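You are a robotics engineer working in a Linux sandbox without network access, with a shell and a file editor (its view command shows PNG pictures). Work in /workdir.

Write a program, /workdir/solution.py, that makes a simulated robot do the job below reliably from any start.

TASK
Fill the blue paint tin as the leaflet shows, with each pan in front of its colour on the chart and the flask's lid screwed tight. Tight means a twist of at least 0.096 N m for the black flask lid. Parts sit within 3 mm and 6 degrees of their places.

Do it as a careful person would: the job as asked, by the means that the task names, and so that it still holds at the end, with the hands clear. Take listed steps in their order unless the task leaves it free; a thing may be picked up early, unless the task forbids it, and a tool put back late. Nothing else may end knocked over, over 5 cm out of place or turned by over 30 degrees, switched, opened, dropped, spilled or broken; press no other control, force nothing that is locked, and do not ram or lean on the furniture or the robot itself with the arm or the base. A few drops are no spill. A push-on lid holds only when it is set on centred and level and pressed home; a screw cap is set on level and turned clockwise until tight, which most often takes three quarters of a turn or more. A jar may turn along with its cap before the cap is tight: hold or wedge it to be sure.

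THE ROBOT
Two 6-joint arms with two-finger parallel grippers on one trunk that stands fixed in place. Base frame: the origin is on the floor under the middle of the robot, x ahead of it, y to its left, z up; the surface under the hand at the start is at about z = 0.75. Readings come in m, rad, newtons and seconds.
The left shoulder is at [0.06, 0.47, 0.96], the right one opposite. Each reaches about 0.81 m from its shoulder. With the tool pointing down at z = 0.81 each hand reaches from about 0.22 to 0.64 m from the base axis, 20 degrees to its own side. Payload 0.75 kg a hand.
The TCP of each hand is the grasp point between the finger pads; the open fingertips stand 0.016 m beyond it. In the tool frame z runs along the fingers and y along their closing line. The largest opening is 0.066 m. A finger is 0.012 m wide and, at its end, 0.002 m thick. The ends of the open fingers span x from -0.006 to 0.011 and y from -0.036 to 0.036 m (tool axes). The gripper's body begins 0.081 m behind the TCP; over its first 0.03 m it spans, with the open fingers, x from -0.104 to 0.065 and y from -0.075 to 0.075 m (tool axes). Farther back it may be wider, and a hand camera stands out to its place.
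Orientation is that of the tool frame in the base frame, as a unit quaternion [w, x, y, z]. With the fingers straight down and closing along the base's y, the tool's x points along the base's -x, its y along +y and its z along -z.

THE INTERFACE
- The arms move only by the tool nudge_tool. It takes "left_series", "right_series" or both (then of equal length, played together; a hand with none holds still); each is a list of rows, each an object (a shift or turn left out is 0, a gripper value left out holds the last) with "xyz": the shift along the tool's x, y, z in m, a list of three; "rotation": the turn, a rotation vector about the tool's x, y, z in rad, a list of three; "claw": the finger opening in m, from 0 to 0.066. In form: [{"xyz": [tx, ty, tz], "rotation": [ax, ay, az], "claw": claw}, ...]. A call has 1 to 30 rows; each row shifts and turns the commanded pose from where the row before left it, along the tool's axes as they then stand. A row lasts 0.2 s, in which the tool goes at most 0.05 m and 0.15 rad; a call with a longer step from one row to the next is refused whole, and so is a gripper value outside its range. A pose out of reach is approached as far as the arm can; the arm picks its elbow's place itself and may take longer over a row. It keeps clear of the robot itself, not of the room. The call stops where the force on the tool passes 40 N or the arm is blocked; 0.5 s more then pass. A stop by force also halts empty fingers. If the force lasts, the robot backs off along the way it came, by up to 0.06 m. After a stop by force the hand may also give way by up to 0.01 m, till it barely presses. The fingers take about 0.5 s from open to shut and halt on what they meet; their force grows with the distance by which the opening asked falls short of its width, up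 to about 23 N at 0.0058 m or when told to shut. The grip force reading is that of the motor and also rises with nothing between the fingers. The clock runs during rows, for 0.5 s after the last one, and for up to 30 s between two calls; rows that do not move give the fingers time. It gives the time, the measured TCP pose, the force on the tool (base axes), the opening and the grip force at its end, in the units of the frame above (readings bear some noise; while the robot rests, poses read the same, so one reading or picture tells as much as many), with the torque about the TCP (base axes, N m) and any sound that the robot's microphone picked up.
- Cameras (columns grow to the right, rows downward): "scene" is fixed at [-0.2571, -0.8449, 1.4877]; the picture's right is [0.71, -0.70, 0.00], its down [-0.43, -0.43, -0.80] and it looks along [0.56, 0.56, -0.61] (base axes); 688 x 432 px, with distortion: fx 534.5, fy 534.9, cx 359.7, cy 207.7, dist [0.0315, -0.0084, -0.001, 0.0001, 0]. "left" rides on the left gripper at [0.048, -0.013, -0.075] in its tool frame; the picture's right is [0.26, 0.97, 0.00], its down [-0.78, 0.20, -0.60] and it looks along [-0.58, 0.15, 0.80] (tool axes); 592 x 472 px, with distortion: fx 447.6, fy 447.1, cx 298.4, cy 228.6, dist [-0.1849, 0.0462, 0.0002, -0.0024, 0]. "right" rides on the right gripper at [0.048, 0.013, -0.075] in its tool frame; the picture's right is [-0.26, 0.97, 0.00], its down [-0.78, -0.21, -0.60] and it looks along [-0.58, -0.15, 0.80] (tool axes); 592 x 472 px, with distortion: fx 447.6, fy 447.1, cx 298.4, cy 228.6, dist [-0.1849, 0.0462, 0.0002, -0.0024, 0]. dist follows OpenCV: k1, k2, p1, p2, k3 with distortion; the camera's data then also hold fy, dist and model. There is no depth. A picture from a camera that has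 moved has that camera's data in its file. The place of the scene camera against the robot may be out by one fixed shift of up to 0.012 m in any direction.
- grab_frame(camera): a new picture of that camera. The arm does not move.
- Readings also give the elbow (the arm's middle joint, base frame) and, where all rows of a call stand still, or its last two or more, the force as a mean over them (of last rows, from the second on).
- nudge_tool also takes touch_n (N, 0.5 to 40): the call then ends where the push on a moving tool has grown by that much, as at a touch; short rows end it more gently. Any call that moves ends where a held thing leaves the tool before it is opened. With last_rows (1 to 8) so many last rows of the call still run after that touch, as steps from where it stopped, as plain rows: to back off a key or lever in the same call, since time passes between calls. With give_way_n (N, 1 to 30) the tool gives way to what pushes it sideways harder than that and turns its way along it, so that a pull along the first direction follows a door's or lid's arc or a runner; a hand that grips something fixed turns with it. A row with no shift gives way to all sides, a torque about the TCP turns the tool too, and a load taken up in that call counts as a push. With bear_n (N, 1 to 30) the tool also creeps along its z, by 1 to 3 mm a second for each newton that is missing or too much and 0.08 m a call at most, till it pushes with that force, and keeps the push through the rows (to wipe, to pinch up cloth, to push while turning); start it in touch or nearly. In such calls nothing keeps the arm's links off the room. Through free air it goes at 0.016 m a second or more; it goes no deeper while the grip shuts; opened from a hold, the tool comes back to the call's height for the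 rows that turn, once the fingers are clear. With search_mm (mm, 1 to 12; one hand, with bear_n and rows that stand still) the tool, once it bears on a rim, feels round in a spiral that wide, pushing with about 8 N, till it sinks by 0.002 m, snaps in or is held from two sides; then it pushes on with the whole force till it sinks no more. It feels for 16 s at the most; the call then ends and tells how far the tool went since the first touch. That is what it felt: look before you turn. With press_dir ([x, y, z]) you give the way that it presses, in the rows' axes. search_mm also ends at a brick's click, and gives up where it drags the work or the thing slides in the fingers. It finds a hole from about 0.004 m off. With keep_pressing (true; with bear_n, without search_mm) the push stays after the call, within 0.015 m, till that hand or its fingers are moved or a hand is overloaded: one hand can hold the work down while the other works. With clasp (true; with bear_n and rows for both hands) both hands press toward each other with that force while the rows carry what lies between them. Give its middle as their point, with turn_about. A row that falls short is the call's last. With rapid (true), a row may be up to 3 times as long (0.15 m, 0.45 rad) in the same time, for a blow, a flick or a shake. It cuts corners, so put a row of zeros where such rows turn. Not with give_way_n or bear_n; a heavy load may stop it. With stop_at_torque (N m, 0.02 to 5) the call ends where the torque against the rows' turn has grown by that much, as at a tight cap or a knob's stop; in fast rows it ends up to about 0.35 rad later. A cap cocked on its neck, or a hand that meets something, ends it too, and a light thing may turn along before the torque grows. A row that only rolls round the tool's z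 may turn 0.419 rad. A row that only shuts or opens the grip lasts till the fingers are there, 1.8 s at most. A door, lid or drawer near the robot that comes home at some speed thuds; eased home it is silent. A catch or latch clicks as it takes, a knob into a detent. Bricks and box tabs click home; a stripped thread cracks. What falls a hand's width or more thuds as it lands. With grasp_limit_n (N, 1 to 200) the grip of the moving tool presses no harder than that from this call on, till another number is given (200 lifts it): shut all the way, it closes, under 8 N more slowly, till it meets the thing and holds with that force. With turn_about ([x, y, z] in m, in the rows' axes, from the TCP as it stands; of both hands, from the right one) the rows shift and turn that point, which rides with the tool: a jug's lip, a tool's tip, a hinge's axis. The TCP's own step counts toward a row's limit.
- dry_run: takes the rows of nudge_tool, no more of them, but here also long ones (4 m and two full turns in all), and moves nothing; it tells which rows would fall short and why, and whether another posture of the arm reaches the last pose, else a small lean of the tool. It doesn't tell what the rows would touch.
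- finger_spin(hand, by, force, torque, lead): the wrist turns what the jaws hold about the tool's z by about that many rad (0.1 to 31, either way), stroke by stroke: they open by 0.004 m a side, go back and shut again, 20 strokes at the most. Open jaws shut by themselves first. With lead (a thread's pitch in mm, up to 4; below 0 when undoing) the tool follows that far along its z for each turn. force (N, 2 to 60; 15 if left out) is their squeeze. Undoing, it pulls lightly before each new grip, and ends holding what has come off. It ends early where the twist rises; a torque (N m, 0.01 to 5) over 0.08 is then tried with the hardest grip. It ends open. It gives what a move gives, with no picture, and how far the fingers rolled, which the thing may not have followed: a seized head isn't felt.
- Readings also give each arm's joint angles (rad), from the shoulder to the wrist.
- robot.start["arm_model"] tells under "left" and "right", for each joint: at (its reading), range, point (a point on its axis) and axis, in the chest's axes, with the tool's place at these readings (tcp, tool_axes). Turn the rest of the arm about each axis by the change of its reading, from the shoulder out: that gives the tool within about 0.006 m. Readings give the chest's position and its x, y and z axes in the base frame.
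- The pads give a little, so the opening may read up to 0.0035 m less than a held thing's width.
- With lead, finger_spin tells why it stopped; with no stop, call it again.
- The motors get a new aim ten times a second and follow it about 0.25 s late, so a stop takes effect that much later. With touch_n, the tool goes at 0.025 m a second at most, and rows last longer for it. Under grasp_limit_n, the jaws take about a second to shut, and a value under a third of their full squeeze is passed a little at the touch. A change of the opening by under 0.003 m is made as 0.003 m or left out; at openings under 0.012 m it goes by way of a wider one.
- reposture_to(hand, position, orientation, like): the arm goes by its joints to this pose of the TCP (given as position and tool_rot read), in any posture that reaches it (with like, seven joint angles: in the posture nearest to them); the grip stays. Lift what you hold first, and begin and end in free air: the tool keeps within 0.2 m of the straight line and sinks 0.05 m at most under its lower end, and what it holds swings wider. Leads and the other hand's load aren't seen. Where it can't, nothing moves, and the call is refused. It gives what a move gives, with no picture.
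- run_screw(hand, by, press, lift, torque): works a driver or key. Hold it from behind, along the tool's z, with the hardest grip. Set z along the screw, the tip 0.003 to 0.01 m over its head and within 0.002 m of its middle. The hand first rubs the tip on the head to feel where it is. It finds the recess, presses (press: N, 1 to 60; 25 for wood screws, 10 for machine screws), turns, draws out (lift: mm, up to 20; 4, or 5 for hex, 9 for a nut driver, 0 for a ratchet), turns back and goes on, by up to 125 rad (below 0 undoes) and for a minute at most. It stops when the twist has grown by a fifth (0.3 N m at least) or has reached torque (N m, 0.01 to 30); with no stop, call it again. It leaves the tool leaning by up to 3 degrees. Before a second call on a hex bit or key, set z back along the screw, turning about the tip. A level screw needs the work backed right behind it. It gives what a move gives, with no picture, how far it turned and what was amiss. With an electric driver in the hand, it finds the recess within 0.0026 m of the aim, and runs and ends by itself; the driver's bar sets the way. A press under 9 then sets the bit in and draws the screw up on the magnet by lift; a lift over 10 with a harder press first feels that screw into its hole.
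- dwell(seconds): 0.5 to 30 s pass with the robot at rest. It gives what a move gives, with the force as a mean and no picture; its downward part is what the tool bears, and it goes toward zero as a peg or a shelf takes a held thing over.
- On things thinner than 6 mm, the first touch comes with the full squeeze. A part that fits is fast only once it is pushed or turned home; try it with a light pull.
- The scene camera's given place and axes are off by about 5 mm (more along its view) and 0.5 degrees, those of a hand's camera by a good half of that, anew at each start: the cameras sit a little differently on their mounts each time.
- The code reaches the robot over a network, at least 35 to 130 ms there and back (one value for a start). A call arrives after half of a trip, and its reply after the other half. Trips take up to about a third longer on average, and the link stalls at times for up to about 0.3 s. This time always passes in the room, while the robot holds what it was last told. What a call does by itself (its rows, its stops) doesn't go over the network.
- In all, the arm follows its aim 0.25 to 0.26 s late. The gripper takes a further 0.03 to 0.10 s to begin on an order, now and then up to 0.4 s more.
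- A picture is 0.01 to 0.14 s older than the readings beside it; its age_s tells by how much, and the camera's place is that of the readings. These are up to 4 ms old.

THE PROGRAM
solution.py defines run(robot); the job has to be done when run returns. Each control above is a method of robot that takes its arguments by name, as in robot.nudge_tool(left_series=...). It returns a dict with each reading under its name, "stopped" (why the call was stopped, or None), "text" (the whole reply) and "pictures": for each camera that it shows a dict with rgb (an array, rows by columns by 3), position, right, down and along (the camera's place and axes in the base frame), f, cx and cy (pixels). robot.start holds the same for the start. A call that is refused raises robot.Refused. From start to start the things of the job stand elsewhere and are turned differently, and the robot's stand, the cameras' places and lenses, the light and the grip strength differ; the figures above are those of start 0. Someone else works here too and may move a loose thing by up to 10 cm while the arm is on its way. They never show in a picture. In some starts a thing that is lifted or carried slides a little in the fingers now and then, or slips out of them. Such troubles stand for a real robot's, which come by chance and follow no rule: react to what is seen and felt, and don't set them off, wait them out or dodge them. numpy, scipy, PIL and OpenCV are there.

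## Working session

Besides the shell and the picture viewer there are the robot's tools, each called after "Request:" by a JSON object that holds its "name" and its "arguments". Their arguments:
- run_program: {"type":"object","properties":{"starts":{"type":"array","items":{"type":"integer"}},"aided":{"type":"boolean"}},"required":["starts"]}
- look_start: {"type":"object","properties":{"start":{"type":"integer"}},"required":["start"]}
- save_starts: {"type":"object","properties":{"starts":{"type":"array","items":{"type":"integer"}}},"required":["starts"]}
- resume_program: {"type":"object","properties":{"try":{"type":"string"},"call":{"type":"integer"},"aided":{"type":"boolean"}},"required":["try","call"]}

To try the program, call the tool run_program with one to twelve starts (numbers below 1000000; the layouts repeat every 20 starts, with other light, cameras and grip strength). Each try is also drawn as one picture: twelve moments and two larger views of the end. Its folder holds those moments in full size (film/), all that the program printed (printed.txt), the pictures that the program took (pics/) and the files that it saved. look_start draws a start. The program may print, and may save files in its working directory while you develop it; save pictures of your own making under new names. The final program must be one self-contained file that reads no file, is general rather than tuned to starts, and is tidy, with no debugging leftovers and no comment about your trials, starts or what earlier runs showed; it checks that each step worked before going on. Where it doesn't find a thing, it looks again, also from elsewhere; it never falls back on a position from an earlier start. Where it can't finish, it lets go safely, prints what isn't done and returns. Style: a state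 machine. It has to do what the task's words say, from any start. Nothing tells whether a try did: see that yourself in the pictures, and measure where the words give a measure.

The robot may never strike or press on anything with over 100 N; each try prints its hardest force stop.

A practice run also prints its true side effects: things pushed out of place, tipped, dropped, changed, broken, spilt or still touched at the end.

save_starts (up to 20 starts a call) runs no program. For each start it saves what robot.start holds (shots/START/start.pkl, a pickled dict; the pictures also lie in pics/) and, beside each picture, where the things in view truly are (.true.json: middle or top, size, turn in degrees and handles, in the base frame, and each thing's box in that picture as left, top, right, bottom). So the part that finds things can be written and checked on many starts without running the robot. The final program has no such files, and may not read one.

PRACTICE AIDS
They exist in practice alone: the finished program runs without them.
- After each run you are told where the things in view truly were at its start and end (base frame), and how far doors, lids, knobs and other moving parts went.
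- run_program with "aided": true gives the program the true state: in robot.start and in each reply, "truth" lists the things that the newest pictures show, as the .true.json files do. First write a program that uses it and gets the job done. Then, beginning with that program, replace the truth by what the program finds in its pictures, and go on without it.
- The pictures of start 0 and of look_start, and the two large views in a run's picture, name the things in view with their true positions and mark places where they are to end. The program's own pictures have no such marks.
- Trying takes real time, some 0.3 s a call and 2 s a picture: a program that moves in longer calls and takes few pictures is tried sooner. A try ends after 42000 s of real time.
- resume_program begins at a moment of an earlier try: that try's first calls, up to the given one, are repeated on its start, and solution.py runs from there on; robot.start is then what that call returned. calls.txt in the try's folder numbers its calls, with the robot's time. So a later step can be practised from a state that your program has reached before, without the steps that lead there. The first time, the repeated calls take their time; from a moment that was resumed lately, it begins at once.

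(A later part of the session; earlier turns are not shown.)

```bash
cd /workdir && cat src/model.py && cat src/arm.py && cat src/find.py
```

```text
# The things' shapes, in mm. The tin's axes: x toward its lid, origin on the board under its middle.
HUES = {"yellow": (38, 60), "orange": (12, 36), "red": (-16, 9), "purple": (258, 305),
        "blue": (214, 245), "teal": (165, 196), "green": (80, 135), "brown": (8, 36)}
WELL_X, WELL_Y, WELL_PITCH, WELL_TOP, WELL_FLOOR = 15.0, 100.0, 22.6, 21.5, 15.5
BAY_Y, BAY_TOP, BAY_FLOOR = -92.8, 16.5, 3.5
CLIP_X, CLIP_YS, CLIP_TOP = -25.0, (-15.1, 74.8), 25.4
CHART_X, CHART_Z, RIM_TOP = 104.0, 4.8, 24.55
TRAY_Y = WELL_Y - 3.5 * WELL_PITCH
PAN_HALF, PAN_TOP = (15.0, 9.5), 13.0


def tin_edges():
    rows = [frame(WELL_X, TRAY_Y, WELL_TOP, 18.25, 91.85, 1, LIGHT, spacing=4),
            frame(0, BAY_Y, BAY_TOP, 18.35, 18.35, -1, LIGHT, spacing=3),
            frame(0, BAY_Y, BAY_TOP, 21.2, 21.2, 1, LIGHT, spacing=3),
            frame(0, 0, RIM_TOP, 49.0, 115.0, 1, WARM, spacing=5, trim=8),
            frame(CHART_X, 0, RIM_TOP, 49.0, 115.0, 1, WARM, spacing=5, trim=8)]
    for k in range(8):
        y = WELL_Y - k * WELL_PITCH
        rows.append(frame(WELL_X, y, WELL_TOP, 15.4, 9.9, -1, LIGHT, spacing=3.5, trim=1.5))
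        for s in (-1, 1):
            rows.append(edge((CHART_X - 10, y + s * 8.75, CHART_Z), (CHART_X + 10, y + s * 8.75, CHART_Z),
                             -s * EY, CHROMA, spacing=3))
            rows.append(edge((CHART_X + s * 16.6, y - 1.8, CHART_Z), (CHART_X + s * 16.6, y + 1.8, CHART_Z),
                             -s * EX, CHROMA))
    for y in CLIP_YS:
        rows += [frame(CLIP_X + s * 6.7, y, CLIP_TOP, 1.5, 3.75, 1, LIGHT, spacing=1.8) for s in (-1, 1)]
    return np.vstack(rows)


def tin_blocks():
    blocks = [block(WELL_X, TRAY_Y, 0, WELL_TOP - 0.1, 18.2, 91.8)]
    for s in (-1, 1):
        for x in (0, CHART_X):
            blocks += [block(x + s * 50, 0, 0, RIM_TOP - 0.1, 0.9, 115), block(x, s * 116, 0, RIM_TOP - 0.1, 49, 0.9)]
        blocks += [block(CLIP_X + s * 6.7, y, 0, CLIP_TOP - 0.1, 1.4, 3.7) for y in CLIP_YS]
    return blocks


TIN_EDGES, TIN_BLOCKS = tin_edges(), tin_blocks()
PAN_EDGES = np.vstack([frame(0, 0, PAN_TOP, 14.95, 9.35, 1, PALE, spacing=1.5),
                       frame(0, 0, PAN_TOP, 13.7, 8.1, -1, PALE, spacing=1.5)])


def tin_model(eye):
    return TIN_EDGES[~hidden(TIN_EDGES[:, :3], eye, TIN_BLOCKS)]


def pan_model(eye):
    return PAN_EDGES


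def finger_edges(gap):
    """The outline of both fingertips, in the axes of the point between them."""
    rows = []
    for s in (-1, 1):
        front, rear = np.array([4.97, s * (gap / 2 - 0.13), 0]), np.array([-4.97, s * (gap / 2 - 0.13), 0])
        outer = front + s * 1.62 * EY
        rows += [edge(outer, outer + 23 * np.array([0.207, s * 0.415, -1]), EX + s * EY, LIGHT, spacing=1.6, trim=2),
                 edge(front, rear, -s * EY, LIGHT, spacing=1.1),
                 edge(rear, rear + 28 * np.array([-0.337, s * 0.088, -1]), -s * EY, LIGHT, spacing=2, trim=2)]
    return np.vstack(rows)


def finger_hulls(gap):
    hulls = []
    for s in (-1, 1):
        wedge = [(x, s * (gap / 2 + y), -back) for back in (0, 72) for x in (5 + 0.21 * back, -5 - 0.34 * back)
                 for y in (0.07 * back, 1.7 + 0.43 * back)]
        base = [(x, s * (gap / 2 + y), z) for x, z in ((-20, -75), (15, -54), (22, -60), (23, -66)) for y in (6, 60)]
        hulls += [np.array(wedge) * MM, np.array(base) * MM]
    return hulls


TIP = flat(4.33, 0, 15.2)
STIFFNESS = np.array([40.0, 160.0, 170.0, 30.0, 35.0, 17.0])
WIDEST = 66.0
BOARD_GUESS = 756.0


def tip_pose(hand, q):
    return pose(*fk(hand, q)) @ TIP


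def tip_joints(hand, T):
    T = T @ inverse(TIP)
    return ik(hand, T[:3, 3], T[:3, :3])


def tip_jacobian(hand, q):
    p, R, points, axes = chain(hand, q)
    return np.vstack([np.cross(axes, p + R @ TIP[:3, 3] - points).T, axes.T])


class Skew:
    """Takes joint readings to true fingertip poses in the tin's axes.

    The anchor is the tin's place in the base frame; what remains is a Gaussian process over the joint angles.
    """

    ANCHOR_SPREAD = np.array([0.03, 0.03, 0.015, 0.004, 0.004, 0.1]) ** 2

    def __init__(self, hand):
        self.hand = hand
        self.reset(flat(0, 0, BOARD_GUESS))

    def reset(self, anchor):
        self.anchor, self.samples, self.seen = anchor, [], []
        self.inverse, self.weights = np.zeros((0, 0)), np.zeros(0)

    def read(self, q):
        return inverse(self.anchor) @ tip_pose(self.hand, q)

    def features(self, q):
        A = np.eye(6)
        A[:3, 3:] = -cross_matrix(self.read(q)[:3, 3])
        R = self.anchor[:3, :3].T
        return q, block_diag(R, R) @ tip_jacobian(self.hand, q), A

    def kernel(self, a, others):
        """Covariance between the error at one posture and those at others, side by side."""
        q, J, A = (np.array(column) for column in zip(*others))
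        d2 = (q - a[0]) ** 2
        k = 0.03 ** 2 + 0.005 ** 2 * np.exp(-d2 / 2 / 0.2 ** 2) \
            + 0.006 ** 2 * np.exp(-d2.sum(1, keepdims=True) / 2 / 0.7 ** 2)
        K = np.einsum("aj,nj,nbj->anb", a[1], k, J) + np.einsum("aj,j,nbj->anb", a[2], self.ANCHOR_SPREAD, A)
        return K.reshape(6, -1)

    def learn(self, q, T, covariance):
        self.samples.append((q, T, covariance + np.diag([0.15 * MM] * 3 + [0.001] * 3) ** 2))
        if len(self.samples) > 40:
            Q = np.array([s[0] for s in self.samples])
            del self.samples[int((np.linalg.norm(Q[:, None] - Q, axis=2) + 9 * np.tri(len(Q))).min(1).argmin())]
        self.solve()
        if len(self.samples) < 12:
            w = self.ANCHOR_SPREAD * (np.hstack([s[2].T for s in self.seen]) @ self.weights)
            self.anchor = self.anchor @ inverse(step(w * [1, 1, 1, 0, 0, 1]))
            self.solve()

    def solve(self):
        self.seen = [self.features(q) for q, _, _ in self.samples]
        K = np.vstack([self.kernel(s, self.seen) for s in self.seen]) + block_diag(*(s[2] for s in self.samples))
        self.inverse = np.linalg.inv(K)
        self.weights = self.inverse @ np.concatenate([difference(T, self.read(q)) for q, T, _ in self.samples])

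    def mean(self, q):
        return self.kernel(self.features(q), self.seen) @ self.weights if self.seen else np.zeros(6)

    def covariance(self, q):
        here = self.features(q)
        k = self.kernel(here, self.seen) if self.seen else np.zeros((6, 0))
        return self.kernel(here, [here]) - k @ self.inverse @ k.T

    def pose(self, q):
        return shifted(self.read(q), self.mean(q))

    def joints(self, T, near):
        """The joint readings at which the fingertips lie at T, or None."""
        q = tip_joints(self.hand, self.anchor @ T)
        q = near if q is None else q
        for _ in range(3):
            if q is not None:
                q = tip_joints(self.hand, self.anchor @ shifted(T, -self.mean(q)))
        return q


class Play:
    """Where each soft joint rests against its command: sag - way * friction, tracked by a Kalman filter."""

    def __init__(self):
        self.state = np.array([[0.5, 4.5], [10.5, 13.5], [-6.5, 9.0], [2.0, 2.0], [6.0, 3.0], [0.0, 5.0]]) * 1e-3
        self.P = np.array([np.diag([0.004, 0.3 * w]) ** 2 for w in self.state[:, 1]])

    def lag(self, way):
        return self.state[:, 0] - way * self.state[:, 1]

    def learn(self, lag, way, travel):
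        for j in range(6):
            self.P[j] += np.diag([0.4e-3 ** 2 + 0.008 ** 2 * travel, 0.15e-3 ** 2 + 0.002 ** 2 * travel])
            if abs(way[j]) >= 1:
                h = np.array([1.0, -way[j]])
                gain = self.P[j] @ h / (h @ self.P[j] @ h + 0.9e-3 ** 2)
                self.state[j] += gain * (lag[j] - h @ self.state[j])
                self.P[j] -= np.outer(gain, h @ self.P[j])
        self.state[:, 1] = np.clip(self.state[:, 1], 0.0005, 0.03)


class Arm:
    """One arm. Its poses are those of the point between the fingertips, as they truly are."""

    def __init__(self, robot, hand):
        self.robot, self.hand = robot, hand
        self.skew, self.play = Skew(hand), Play()
        self.take(robot.start)
        self.command = pose(*fk(hand, self.q))
        self.mount = inverse(tip_pose(hand, self.q)) @ View(robot.start["pictures"][hand]).T
        self.side = -SIGN[hand]

    def take(self, reply):
        self.reply = reply
        self.q = read_joints(self.hand, reply)
        self.gap = reply[self.hand + "_finger_gap"] / MM
        self.squeeze = reply[self.hand + "_grip_force"]

    def pose(self):
        return self.skew.pose(self.q)

    def joints(self, T):
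        return self.skew.joints(T, self.q)

    def reaches(self, T, bend=0.62):
        q = self.joints(T)
        return q is not None and q[2] > bend and bool(np.all((q > Q_LOW + 0.1) & (q < Q_HIGH - 0.1)))

    def send(self, aims, claw=None, rest=0, **options):
        """Commands these joint angles, one row each (more where a step is long)."""
        poses = []
        for q in aims:
            start, goal = poses[-1] if poses else self.command, pose(*fk(self.hand, q))
            d = difference(goal, start)
            n = int(max(np.linalg.norm(d[:3]) / 0.045, np.linalg.norm(d[3:]) / 0.14)) + 1
            poses += [shifted(start, d * (i + 1) / n) for i in range(n)]
        poses += [None] * rest
        while poses:
            rows = []
            for T in poses[:30]:
                d = np.zeros(6) if T is None else np.round(unstep(inverse(self.command) @ T), 4)
                self.command = self.command @ step(d)
                rows.append({"xyz": d[:3].tolist(), "rotation": d[3:].tolist()})
                if claw is not None:
                    rows[-1]["claw"] = round(min(claw, WIDEST) * MM, 4)
            del poses[:30]
            self.take(self.robot.nudge_tool(**{self.hand + "_series": rows}, **options))
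            if self.reply["stopped"]:
                self.command = pose(*fk(self.hand, self.q - self.play.lag(0)))
                self.play.P[:, 0, 0] += 0.01 ** 2
                return False
        return True

    def path(self, goal, pace):
        """Joint angles along the straight way to the goal; the wrist rolls the way its range allows."""
        start, end = self.pose(), self.joints(goal)
        if end is None:
            raise Trouble("out of reach")
        roll = SIGN[self.hand] * (end[5] - self.q[5])
        d = difference(goal @ flat(0, 0, 0, -roll), start)
        n = int(max(np.linalg.norm(d[:3]) / (pace * MM), np.linalg.norm(difference(goal, start)[3:]) / 0.11,
                    abs(roll) / 0.13)) + 1
        between = (self.joints(shifted(start, d * i / n) @ flat(0, 0, 0, roll * i / n)) for i in range(1, n))
        return [q for q in between if q is not None] + [end]

    def move(self, goal, pace=25, force=None, rest=1, **options):
        """Goes straight to the goal, pace mm a row, with each joint's play taken up beforehand.

        With a force (N) the joints are also bent so far that the fingertips press with it there.
        """
        path = np.array([self.q] + self.path(goal, pace))
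        if force is not None:
            bend = self.skew.features(path[-1])[1][:3].T @ force / STIFFNESS
            path = np.vstack([path, path[-1] + np.outer([0.25, 0.5, 0.75, 1], bend)])
        ways = np.clip(np.diff(path, axis=0) * (len(path) - 1) / 0.8e-3, -1, 1)
        aims = path - [self.play.lag(way) for way in np.vstack([ways[:1], ways])]
        done = self.send(aims, rest=rest, **options)
        if done and force is None:
            self.play.learn(self.q - aims[-1], ways[-1], np.linalg.norm(path[-1, :5] - path[0, :5]))
        return done

    def settle(self, goal, within=1.0, tries=4, **options):
        """Moves until the readings put the fingertips within so many mm of the goal."""
        for _ in range(tries):
            if not self.move(goal, **options):
                return False
            d = difference(goal, self.pose())
            if np.linalg.norm(d[:3]) < within * MM and np.linalg.norm(d[3:]) < within * 0.012:
                break
        return True

    def grip(self, gap, **options):
        """Sets the fingers' opening in mm, with the joints amid their play so that they keep still."""
        self.send([self.q - self.play.lag(0)], rest=1)
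        return self.send([], claw=gap, rest=3, **options)

    def picture(self):
        view = View(self.robot.grab_frame(camera=self.hand)["pictures"][self.hand])
        view.T = self.pose() @ self.mount
        return view

    def hide_fingers(self, view):
        for hull in finger_hulls(self.gap):
            view.cover(apply(inverse(self.mount), hull))

    def find_mount(self, view):
        """Finds the camera's true place on the gripper from the outline of the fingertips."""
        edges, C = finger_edges(self.gap), inverse(self.mount)
        dark = cv2.GaussianBlur(np.minimum(view.hsv[..., 2], 0.45), (0, 0), 1.5)
        shifts = np.stack(np.meshgrid(*[np.arange(-10, 11) * MM] * 3), -1).reshape(-1, 3)
        n = outline(view, C, edges[::2])[1]
        uv = view.pixel(apply(C, edges[None, ::2, :3] + shifts[:, None]))
        score = np.tanh((sample(dark, uv + 4 * n) - sample(dark, uv - 4 * n)) / 0.15).sum(1)
        fit = align(view, C @ pose(shifts[score.argmax()]), lambda eye: edges, [0.003] * 3 + [0.004] * 3, (6, 4, 3, 2))
        if fit.share > 0.8:
            self.mount = inverse(fit.C)
            view.T = self.pose() @ self.mount
        return fit.share > 0.8


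class Trouble(Exception):
    """A step did not go as planned."""


def tinted(view, colour):
    low, high = HUES[colour]
    return ((view.hsv[..., 0] - low) % 360 < high - low) & (view.hsv[..., 1] > 0.22) & (view.hsv[..., 2] > 0.12) \
        & ~view.masked


def chart_guesses(view):
    """Poses of the tin that put its chart on a row of evenly spaced colour patches, the likeliest first."""
    spots = [(middle, k) for k, colour in enumerate(HUES) if colour != "brown"
             for middle, _, length, width, _ in view.patches(tinted(view, colour), CHART_Z * MM)
             if 24 < length < 42 and 12 < width < 24]
    if len(spots) < 3:
        return []
    middles, kinds = np.array([s[0] for s in spots]), np.array([s[1] for s in spots])
    guesses = []
    for i, j in zip(*np.nonzero(abs(np.linalg.norm(middles[:, None] - middles, axis=2) - WELL_PITCH) < 4)):
        pitch = middles[j] - middles[i]
        for _ in range(2):
            place = np.round((middles - middles[i]) @ pitch / (pitch @ pitch))
            row = (np.linalg.norm(middles - middles[i] - np.outer(place, pitch), axis=1) < 5) & (abs(place) < 8)
            pitch, origin = np.polyfit(place[row], middles[row], 1) if row.sum() > 2 else (pitch, middles[i])
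        for first in range(int(-place[row].min()), int(8 - place[row].max()) if row.sum() > 2 else 0):
            k = first + place[row]
            yaw = np.arctan2(pitch[0], -pitch[1])
            T = flat(*middles[row].mean(0), 0, yaw) @ flat(-CHART_X, k.mean() * WELL_PITCH - WELL_Y, 0)
            if all(np.linalg.norm(unstep(inverse(T) @ other)) > 0.012 for _, other in guesses):
                guesses.append((row.sum() + np.sum(kinds[row] == k) + np.cos(yaw), T))
    return [T for _, T in sorted(guesses, key=lambda g: -g[0])]


def find_tin(view):
    """The tin's pose in the camera's axes, with no earlier knowledge of it."""
    for T in chart_guesses(view)[:6]:
        fit = align(view, inverse(view.T) @ T, tin_model, [0.02] * 3 + [0.07] * 3, (16, 12, 8, 6, 4, 3, 2))
        if fit.share > 0.6 and fit.count > 150:
            return fit
    return None


def track_tin(arm, view):
    """Corrects the arm's and the camera's pose by the tin's edges, where enough of them are in view."""
    B = np.eye(6)
    B[:3, 3:] = cross_matrix(arm.pose()[:3, 3])
    doubt = arm.skew.covariance(arm.q) * 4 + np.diag([0.7 * MM] * 3 + [0.004] * 3) ** 2
    blur = 450 * np.sqrt(np.trace(doubt[:3, :3]) / 0.15 ** 2 + np.trace(doubt[3:, 3:])) / 2
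    fit = None
    if arm.skew.samples:
        fit = align(view, inverse(view.T), tin_model, B @ doubt @ B.T, search=int(min(blur + 8, 50)) * (blur > 7))
    if fit is None or fit.share < 0.55:
        fit = find_tin(view)
        if fit is not None and not arm.skew.samples:
            place = arm.skew.anchor @ view.T @ fit.C
            arm.skew.reset(pose(place[:3, 3], exp(heading(place) * EZ)))
    if fit is None or fit.count < 40:
        return None
    T = inverse(fit.C) @ inverse(arm.mount)
    B[:3, 3:] = -cross_matrix(T[:3, 3])
    arm.skew.learn(arm.q, T, B @ fit.covariance @ B.T * 2)
    view.T = arm.pose() @ arm.mount
    return fit


def find_pan(view, colour, z=0.0):
    """Poses of the upright pans of this colour in the picture."""
    found = []
    for middle, yaw, length, width, _ in view.patches(tinted(view, colour), (z + PAN_TOP) * MM):
        if not (16 < length < 36 and 9 < width < 22):
            continue
        for turn in (0, np.pi / 2)[:1 + (length < 22)]:
            C = inverse(view.T) @ flat(*middle, z, yaw + turn)
            fit = align(view, C, pan_model, [0.006, 0.006, 0.003, 0.02, 0.02, 0.2], (8, 5, 3, 2, 2))
            if fit.share > 0.7 and fit.count > 50:
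                found.append((fit.share, view.T @ fit.C))
    return found
```

```bash
cd /workdir && cat src/devlog.py && cat src/exp5.py && cat dev.py && cat mont.py
```

```text
import pickle
np.set_printoptions(precision=2,suppress=True,linewidth=200)
LOG=[]
_send=Arm.send
def send(self,aims,**k):
    q0=self.q.copy();ok=_send(self,aims,**k)
    LOG.append(dict(h=self.hand,q0=q0,q=self.q.copy(),aims=np.array(aims),r={a:b for a,b in self.reply.items() if a!='pictures'},k=k,play=self.play.state.copy()))
    if self.reply['stopped'] or 'heard' in self.reply['text'] or 'sound' in self.reply['text']: print('   TEXT',self.reply['text'][:300])
    return ok
Arm.send=send
def fmt(T): 
    return np.r_[T[:3,3]/MM,np.degrees(log(T[:3,:3]))]
def look(arm,held=None):
    v=arm.picture();arm.hide_fingers(v);bare=v.masked
    if held is not None: v.cover(apply(inverse(arm.mount)@held,corners(block(0,0,0,13,15,9.5))),4)
    T0=arm.pose();f=track_tin(arm,v);v.masked=bare
    print('  look',None if f is None else (round(f.share,2),f.count),difference(arm.pose(),T0)*1000)
    LOG.append(dict(h=arm.hand,q=arm.q.copy(),fit=None if f is None else tuple(f),T=v.T,mount=arm.mount,gap=arm.gap))
    return v
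def level(T): return pose(T[:3,3],exp(heading(T)*EZ))
def run(robot):
    try: go(robot)
    finally: pickle.dump(LOG,open('log.pkl','wb'))


import pickle
np.set_printoptions(precision=2,suppress=True,linewidth=200)
LOG=[]
_send=Arm.send
def send(self,aims,**k):
    q0=self.q.copy();ok=_send(self,aims,**k)
    LOG.append(dict(h=self.hand,q0=q0,q=self.q.copy(),aims=np.array(aims),r={a:b for a,b in self.reply.items() if a!='pictures'},k=k,play=self.play.state.copy()))
    if self.reply['stopped'] or 'heard' in self.reply['text'] or 'sound' in self.reply['text']: print('   TEXT',self.reply['text'][:300])
    return ok
Arm.send=send
def fmt(T): 
    return np.r_[T[:3,3]/MM,np.degrees(log(T[:3,:3]))]
def look(arm,held=None):
    v=arm.picture();arm.hide_fingers(v);bare=v.masked
    if held is not None: v.cover(apply(inverse(arm.mount)@held,corners(block(0,0,0,13,15,9.5))),4)
    T0=arm.pose();f=track_tin(arm,v);v.masked=bare
    print('  look',None if f is None else (round(f.share,2),f.count),difference(arm.pose(),T0)*1000)
    LOG.append(dict(h=arm.hand,q=arm.q.copy(),fit=None if f is None else tuple(f),T=v.T,mount=arm.mount,gap=arm.gap))
    return v
def level(T): return pose(T[:3,3],exp(heading(T)*EZ))
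def run(robot):
    try: go(robot)
    finally: pickle.dump(LOG,open('log.pkl','wb'))
def go(robot):
    arms={h:Arm(robot,h) for h in HANDS}
    L,Rt=arms['left'],arms['right']
    for a in arms.values():
        v=View(robot.start['pictures'][a.hand]);print(a.find_mount(v))
    Rt.move(inverse(Rt.skew.anchor)@pose([0.2,-0.28,1.0],facing()))
    look(L);print(fmt(L.skew.anchor))
    L.move(pose(np.array([10,200,130])*MM,facing(-np.pi/2,-0.15)));v=look(L)
    pans={c:find_pan(v,c) for c in ('orange','purple','teal','green')}
    for c,p in pans.items(): print(c,[(s,fmt(T)) for s,T in p])
    for c,k,mode in (('orange',1,'plain'),('purple',3,'plain'),('teal',5,'search'),('green',6,'plain')):
        P=level(max(pans[c],key=lambda f:f[0])[1])
        if abs(wrap(heading(P)))>np.pi/2: P=P@flat(0,0,0,np.pi)
        G=pose(np.array([0,0,8])*MM,facing(-np.pi/2,0.0))
        L.move(shifted(P@G,[0,0,0.04]),claw=44)
        for dz in (0.008,0):
            v=look(L);f=find_pan(v,c);T=min(f,key=lambda f:np.linalg.norm(f[1][:3,3]-P[:3,3]));print(c,T[0],fmt(T[1]));T=level(T[1])
            P=T if abs(wrap(heading(T)-heading(P)))<np.pi/2 else T@flat(0,0,0,np.pi)
            L.settle(shifted(P@G,[0,0,dz]),pace=10);print('  settle',difference(L.pose(),shifted(P@G,[0,0,dz]))*1000)
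        L.grip(0);print('gap',L.gap,L.squeeze,difference(L.pose(),P@G)*1000)
        held=inverse(L.pose())@P
        L.move(shifted(P@G,[0,0,0.045]))
        W=flat(WELL_X,WELL_Y-k*WELL_PITCH,WELL_TOP)
        L.move(shifted(W,[0,0,0.023])@inverse(held))
        def see():
            nonlocal held
            v=look(L,held)
            f=align(v,inverse(L.mount)@held,pan_model,[.002,.003,.003,.15,.03,.03],search=16);h2=L.mount@f.C
            print('  held',round(f.share,2),f.count,fmt(G@h2),'pan in well',fmt(inverse(W)@L.pose()@h2),L.reply.get('left_ft_force'),L.gap);held=h2
        see();L.settle(shifted(W,[0,0,0.003])@inverse(held),0.7,pace=10);see()
        L.settle(shifted(W,[0,0,0.0015])@inverse(held),0.4);see()
        if mode=='plain':
            L.move(shifted(W,[0,0,-0.005])@inverse(held),pace=2);see()
            L.move(L.pose(),force=np.array([0,0,-8.]));see()
            L.move(L.pose(),force=np.array([0,0,-20.]));see()
        else:
            r=robot.nudge_tool(left_series=[{}]*3,bear_n=8,search_mm=3);print(r['text']);L.take(r);L.command=pose(*fk('left',L.q-L.play.lag(0)));see()
        L.grip(40);v=look(L);print('free',[(s,fmt(inverse(W)@T)) for s,T in find_pan(v,c,WELL_FLOOR)])
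        L.move(shifted(L.pose(),[0,0,0.04]))
        print(L.play.state.T*1000)
import json,pickle,numpy as np,cv2,glob
from scipy.spatial.transform import Rotation as Rot
np.set_printoptions(precision=4,suppress=True,linewidth=200)
def loadpic(f):
    d=json.load(open(f.replace('.png','.json')))
    d={k:(np.array(v) if isinstance(v,list) else v) for k,v in d.items()}
    d['rgb']=cv2.imread(f)[:,:,::-1].copy()
    return d
def campose(d):
    R=np.stack([d['right'],d['down'],d['along']],1); u,s,v=np.linalg.svd(R)
    return u@v,np.array(d['position'],float)
def proj(d,R,p,X):
    Y=(np.asarray(X,float)-p)@R
    x=Y[...,0]/Y[...,2];y=Y[...,1]/Y[...,2];k1,k2,p1,p2,k3=d['dist']
    r2=x*x+y*y;g=1+k1*r2+k2*r2*r2
    return np.stack([d['f']*(x*g+2*p1*x*y+p2*(r2+2*x*x))+d['cx'],d['fy']*(y*g+p1*(r2+2*y*y)+2*p2*x*y)+d['cy']],-1)
def zoom(f,box,s,out,grid=20):
    im=cv2.imread(f) if isinstance(f,str) else f
    x0,y0,x1,y1=box
    z=cv2.resize(im[y0:y1,x0:x1],None,fx=s,fy=s,interpolation=cv2.INTER_CUBIC)
    if out: cv2.imwrite(out,z)
    return z
import sys; sys.path.insert(0,'/workdir/src')
def plot(panels,out,cols=3,W=420,H=280):
    ims=[]
    cl=[(200,0,0),(0,0,220),(0,150,0),(150,0,150),(0,150,200),(0,0,0)]
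    for title,series in panels:
        im=np.full((H,W,3),255,np.uint8)
        X=np.concatenate([np.asarray(s[0],float) for s in series]);Y=np.concatenate([np.asarray(s[1],float) for s in series])
        x0,x1,y0,y1=X.min(),X.max()+1e-9,Y.min(),Y.max()+1e-9
        f=lambda x,y:(int(50+(x-x0)/(x1-x0)*(W-60)),int(H-20-(y-y0)/(y1-y0)*(H-45)))
        for t in np.linspace(0,1,5):
            y=y0+t*(y1-y0);cv2.line(im,f(x0,y),f(x1,y),(225,225,225));cv2.putText(im,f'{y:.3g}',(0,f(x0,y)[1]+4),0,0.38,(0,0,0))
            x=x0+t*(x1-x0);cv2.line(im,f(x,y0),f(x,y1),(225,225,225));cv2.putText(im,f'{x:.3g}',(f(x,y0)[0]-14,H-5),0,0.38,(0,0,0))
        for k,s in enumerate(series):
            P=[f(x,y) for x,y in zip(s[0],s[1])]
            if len(s)<3:
                for a,b in zip(P,P[1:]):cv2.line(im,a,b,cl[k%6],1,cv2.LINE_AA)
            for a in P:cv2.circle(im,a,2,cl[k%6],-1)
        cv2.putText(im,title,(60,14),0,0.5,(0,0,0));ims.append(im)
    while len(ims)%cols: ims.append(np.full((H,W,3),255,np.uint8))
    cv2.imwrite(out,np.vstack([np.hstack(ims[i:i+cols]) for i in range(0,len(ims),cols)]))
def loadsrc(g,*names):
    for n in names: exec(compile(open(f'/workdir/src/{n}.py').read(),f'/workdir/src/{n}.py','exec'),g)
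import sys,cv2,numpy as np,glob
def mont(files,out,cols=3,scale=1.0,rot=False):
    ims=[]
    for f in files:
        im=cv2.imread(f) if isinstance(f,str) else f
        if rot: im=im[::-1,::-1].copy()
        im=cv2.resize(im,None,fx=scale,fy=scale,interpolation=cv2.INTER_CUBIC if scale>1 else cv2.INTER_AREA)
        if isinstance(f,str): cv2.putText(im,f.split('/')[-1],(4,14),0,0.5,(0,255,255),1)
        ims.append(im)
    H=max(i.shape[0] for i in ims);W=max(i.shape[1] for i in ims)
    ims=[cv2.copyMakeBorder(i,0,H-i.shape[0],0,W-i.shape[1],0) for i in ims]
    while len(ims)%cols: ims.append(np.zeros_like(ims[0]))
    cv2.imwrite(out,np.vstack([np.hstack(ims[i:i+cols]) for i in range(0,len(ims),cols)]))
if __name__=='__main__':
    mont(sys.argv[4:],sys.argv[1],int(sys.argv[2]),float(sys.argv[3]))
```

```bash
cd /workdir && ls runs/* | head -80; ls runs/009/*/pics | tr '\n' ' '; cat shots/2/pics/000_scene.true.json
```

```text
runs/002_start2:
pics

runs/003_start2:
calls.txt
film
film.png
log.pkl
pics
printed.txt
solution.py

runs/004_start2:
calls.txt
film
film.png
log.pkl
pics
printed.txt
solution.py

runs/005_start2:
calls.txt
film
film.png
pics
printed.txt
solution.py

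runs/006_start2:
calls.txt
film
film.png
log.pkl
pics
printed.txt
solution.py

runs/007_start2:
calls.txt
film
film.png
log.pkl
pics
printed.txt
solution.py

runs/008_start2:
calls.txt
film
film.png
log.pkl
pics
printed.txt
solution.py

runs/009_start2:
calls.txt
film
film.png
log.pkl
pics
printed.txt
solution.py

runs/010_start2:
calls.txt
film
film.png
log.pkl
pics
printed.txt
solution.py

runs/011_start2:
calls.txt
film
film.png
log.pkl
pics
{"time_s": 0.0, "things": [{"name": "yellow paint pan", "centre": [0.383, -0.175, 0.762], "size": [0.019, 0.03, 0.013], "yaw": -85.0, "tilt": 0, "foot_top_z": [0.756, 0.769], "box": [405, 215, 424, 231]}, {"name": "orange paint pan", "centre": [0.443, 0.215, 0.762], "size": [0.019, 0.03, 0.013], "yaw": -97.0, "tilt": 0, "foot_top_z": [0.756, 0.769], "box": [201, 286, 219, 307]}, {"name": "red paint pan", "centre": [0.443, -0.115, 0.762], "size": [0.019, 0.03, 0.013], "yaw": -87.0, "tilt": 0, "foot_top_z": [0.756, 0.769], "box": [361, 212, 378, 228]}, {"name": "purple paint pan", "centre": [0.383, 0.275, 0.762], "size": [0.019, 0.03, 0.013], "yaw": -90.0, "tilt": 0, "foot_top_z": [0.756, 0.769], "box": [181, 324, 202, 348]}, {"name": "blue paint pan", "centre": [0.383, -0.115, 0.762], "size": [0.019, 0.03, 0.013], "yaw": -94.0, "tilt": 0, "foot_top_z": [0.756, 0.769], "box": [381, 227, 399, 243]}, {"name": "teal paint pan", "centre": [0.443, 0.275, 0.762], "size": [0.019, 0.03, 0.013], "yaw": -82.0, "tilt": 0, "foot_top_z": [0.756, 0.769], "box": [164, 303, 186, 324]}, {"name": "green paint pan", "centre": [0.368, 0.197, 0.762], "size": [0.019, 0.03, 0.013], "yaw": 58.0, "tilt": 0, "foot_top_z": [0.756, 0.769], "box": [236, 307, 250, 328]}, {"name": "brown paint pan", "centre": [0.443, -0.175, 0.762], "size": [0.019, 0.03, 0.013],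 "yaw": -84.0, "tilt": 0, "foot_top_z": [0.756, 0.769], "box": [385, 200, 402, 215]}, {"name": "red travel brush", "centre": [0.517, 0.258, 0.77], "size": [0.009, 0.009, 0.15], "yaw": -32.0, "tilt": 90, "foot_top_z": [0.766, 0.775], "box": [119, 260, 207, 301]}, {"name": "square water flask", "centre": [0.517, -0.125, 0.774], "size": [0.036, 0.036, 0.037], "yaw": -90.0, "tilt": 0, "foot_top_z": [0.756, 0.793], "box": [337, 184, 362, 209]}, {"name": "black flask lid", "centre": [0.517, -0.195, 0.763], "size": [0.028, 0.028, 0.014], "yaw": -90.0, "tilt": 0, "foot_top_z": [0.756, 0.769], "box": [370, 181, 384, 194]}, {"name": "blue paint tin", "centre": [0.402, 0.05, 0.769], "size": [0.234, 0.102, 0.026], "yaw": -90.0, "tilt": 0, "foot_top_z": [0.756, 0.782], "box": [233, 219, 380, 318]}, {"name": "paint parts board", "centre": [0.455, 0.05, 0.761], "size": [0.62, 0.226, 0.022], "yaw": -90.0, "tilt": 0, "foot_top_z": [0.75, 0.772], "box": [94, 169, 461, 388]}, {"name": "paint tin lid", "centre": [0.506, 0.05, 0.762], "handles": [[0.556, 0.05, 0.778]], "moves": "turns", "axis": [0.0, 1.0, 0.0], "pivot": [0.454, 0.05, 0.781], "now": 180.0, "shut_open": [0.0, 180.0], "box": [205, 194, 344, 281]}, {"name": "paint rag", "centre": [0.683, 0.122, 0.759], "corners": [[0.776, 0.094, 0.753], [0.762, 0.178, 0.754], [0.599, 0.191, 0.754], [0.624, 0.027, 0.753]], "top_z": 0.779, "own_corners": [[0.762, 0.178, 0.754], [0.776, 0.094, 0.753], [0.624, 0.027, 0.753], [0.599, 0.191, 0.754]], "lies_open": 0.8, "box": [154, 183, 252, 247]}]}ls: cannot access 'runs/009/*/pics': No such file or directory
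```

View /workdir/start0/pics/000_scene.png

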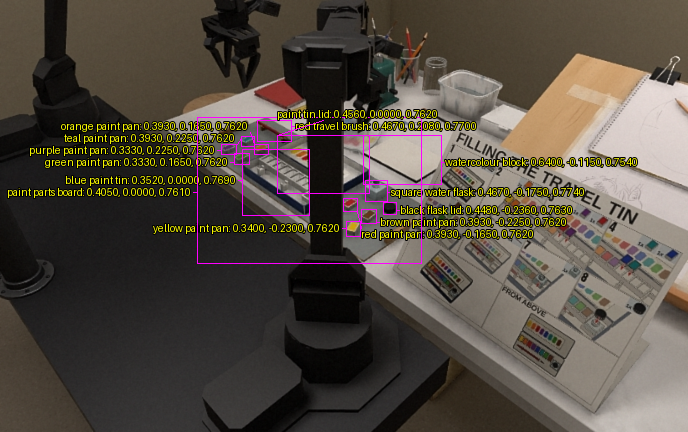

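```bash
cd /workdir && ls runs/009_start2/pics/*.png | xargs -n1 basename | tr '\n' ' '; P=runs/009_start2/pics; python3 mont.py v/a.png 2 1.3 $P/096_right.png $P/100_right.png $P/105_right.png $P/107_right.png; python3 mont.py v/b.png 2 1.3 $P/081_left.png $P/083_left.png $P/085_left.png $P/109_right.png; cat runs/009_start2/solution.py | tail -60
```

```text
000_left.png 000_right.png 000_scene.png 067_left.png 069_left.png 072_left.png 074_left.png 076_left.png 078_left.png 081_left.png 083_left.png 085_left.png 088_left.png 090_left.png 092_left.png 096_right.png 098_right.png 100_right.png 102_right.png 105_right.png 107_right.png 109_right.png 112_right.png 114_right.png 116_right.png 118_right.png 120_right.png 123_right.png 125_right.png         if visible is not None:
            keep &= visible(edges[:, :3], inverse(C)[:3, 3])
        part = edges[keep]
        if len(part) < 8:
            return C, np.linalg.inv(weight0), 0.0, 0
        uv, n = outline(view, C, part)
        if reach:
            offset, strength = seek(view, uv, n, part[:, 9], reach, masked)
        else:
            offset, strength = n @ best_shift(view, uv, n, part[:, 9], search), np.ones(len(uv))
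        goal = np.sum(uv * n, 1) + offset
        trust = np.clip((strength - 0.012) / 0.06, 0, 1)
        for _ in range(4):
            def along(T):
                return np.sum(view.pixel(apply(T, part[:, :3])) * n, 1)
            now = along(C)
            J = np.stack([(along(C @ step(d * 1e-5)) - now) / 1e-5 for d in np.eye(6)], 1)
            r = goal - now
            scale = max(0.5, 0.25 * reach, np.median(np.abs(r[trust > 0])) if np.any(trust > 0) else 0) if reach else 20
            w = trust / (1 + (r / scale) ** 2) ** 2 / scale ** 2 / 4
            H = J.T @ (J * w[:, None]) + weight0
            C = C @ step(np.linalg.solve(H, J.T @ (w * r) - weight0 @ unstep(inverse(prior) @ C)))
        count = int(np.sum((np.abs(r) < 1.2) & (trust > 0.1)))
        share = count / len(part)
    return C, np.linalg.inv(H), share, count
import pickle
def run(robot):
    st=robot.start
    cmd={h:pose(*fk(h,read_joints(h,st))) for h in HANDS}
    LOG=[]
    def move(h,T,n=None,still=0,claw=None,tag=None,**kx):
        T0=cmd[h].copy();d=T[:3,3]-T0[:3,3];rv=log(T0[:3,:3].T@T[:3,:3])
        n=n or int(max(1,np.ceil(np.linalg.norm(d)/0.03),np.ceil(np.linalg.norm(rv)/0.12)))
        rows=[]
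        for i in range(1,n+1):
            G=pose(T0[:3,3]+d*i/n,T0[:3,:3]@exp(rv*i/n))
            s=np.round(unstep(inverse(cmd[h])@G),4);cmd[h]=cmd[h]@step(s)
            rows.append({'xyz':s[:3].tolist(),'rotation':s[3:].tolist()})
            if claw is not None: rows[-1]['claw']=claw
        r=robot.nudge_tool(**{h+'_series':rows+[{}]*still},**kx)
        LOG.append(dict(h=h,cmd=cmd[h].copy(),r=r,tag=tag))
        return r
    def pic(h): LOG[-1]['pic']=robot.grab_frame(camera=h)['pictures'][h]
    o=np.array([0.402,0.05,0])
    move('right',pose([0.36,-0.22,1.0],facing()))
    R=facing(-np.pi/2);p=o+[0.02,0.07,0.84]
    move('left',pose(p,R))
    for d,n,nm in (([0,0,0.03],2,'z30'),([0,0,0.03],15,'z30slow'),([0.02,0.02,0],2,'xy20'),([0.002,0,0],1,'x2')):
        for i in range(6):
            move('left',pose(p+d,R),n,2,tag=nm+'+');move('left',pose(p,R),n,2,tag=nm+'-')
    for g in (0.066,0.05,0.04,0.03,0.015,0.0):
        move('left',pose(p,R),1,3,g,tag='gap');pic('left')
    for dp,yaw,tilt in (([0.115,0.21,0.81],-90,0),([0.115,0.26,0.86],-90,0),([0.09,0.2,0.87],0,0),([0.03,0.19,0.8],-90,0),([-0.02,0.21,0.8],-90,15),([0.0,0.2,0.9],-45,0)):
        move('left',pose(o+dp,facing(np.radians(yaw),np.radians(tilt))),still=2,claw=0.066,tag='view');pic('left')
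    move('left',pose(o+[0,0.3,0.95],facing()))
    for dp,yaw,tilt in (([0.11,-0.2,0.87],90,0),([0.115,-0.175,0.83],90,0),([0.115,-0.175,0.83],60,10),([0.115,-0.24,0.81],45,0),([0.115,-0.21,0.83],0,0),([0.0,-0.1,0.83],90,10),([0.03,-0.2,0.9],45,0),([0.03,-0.18,0.8],90,0)):
        move('right',pose(o+dp,facing(np.radians(yaw),np.radians(tilt))),still=2,claw=0.066,tag='view');pic('right')
    for g in (0.066,0.05,0.04,0.03,0.015,0.0):
        move('right',pose(o+[0.015,-0.03,0.84],facing(np.pi/2,0.15)),still=3,claw=g,tag='gap');pic('right')
    pickle.dump(LOG,open('log.pkl','wb'))
```

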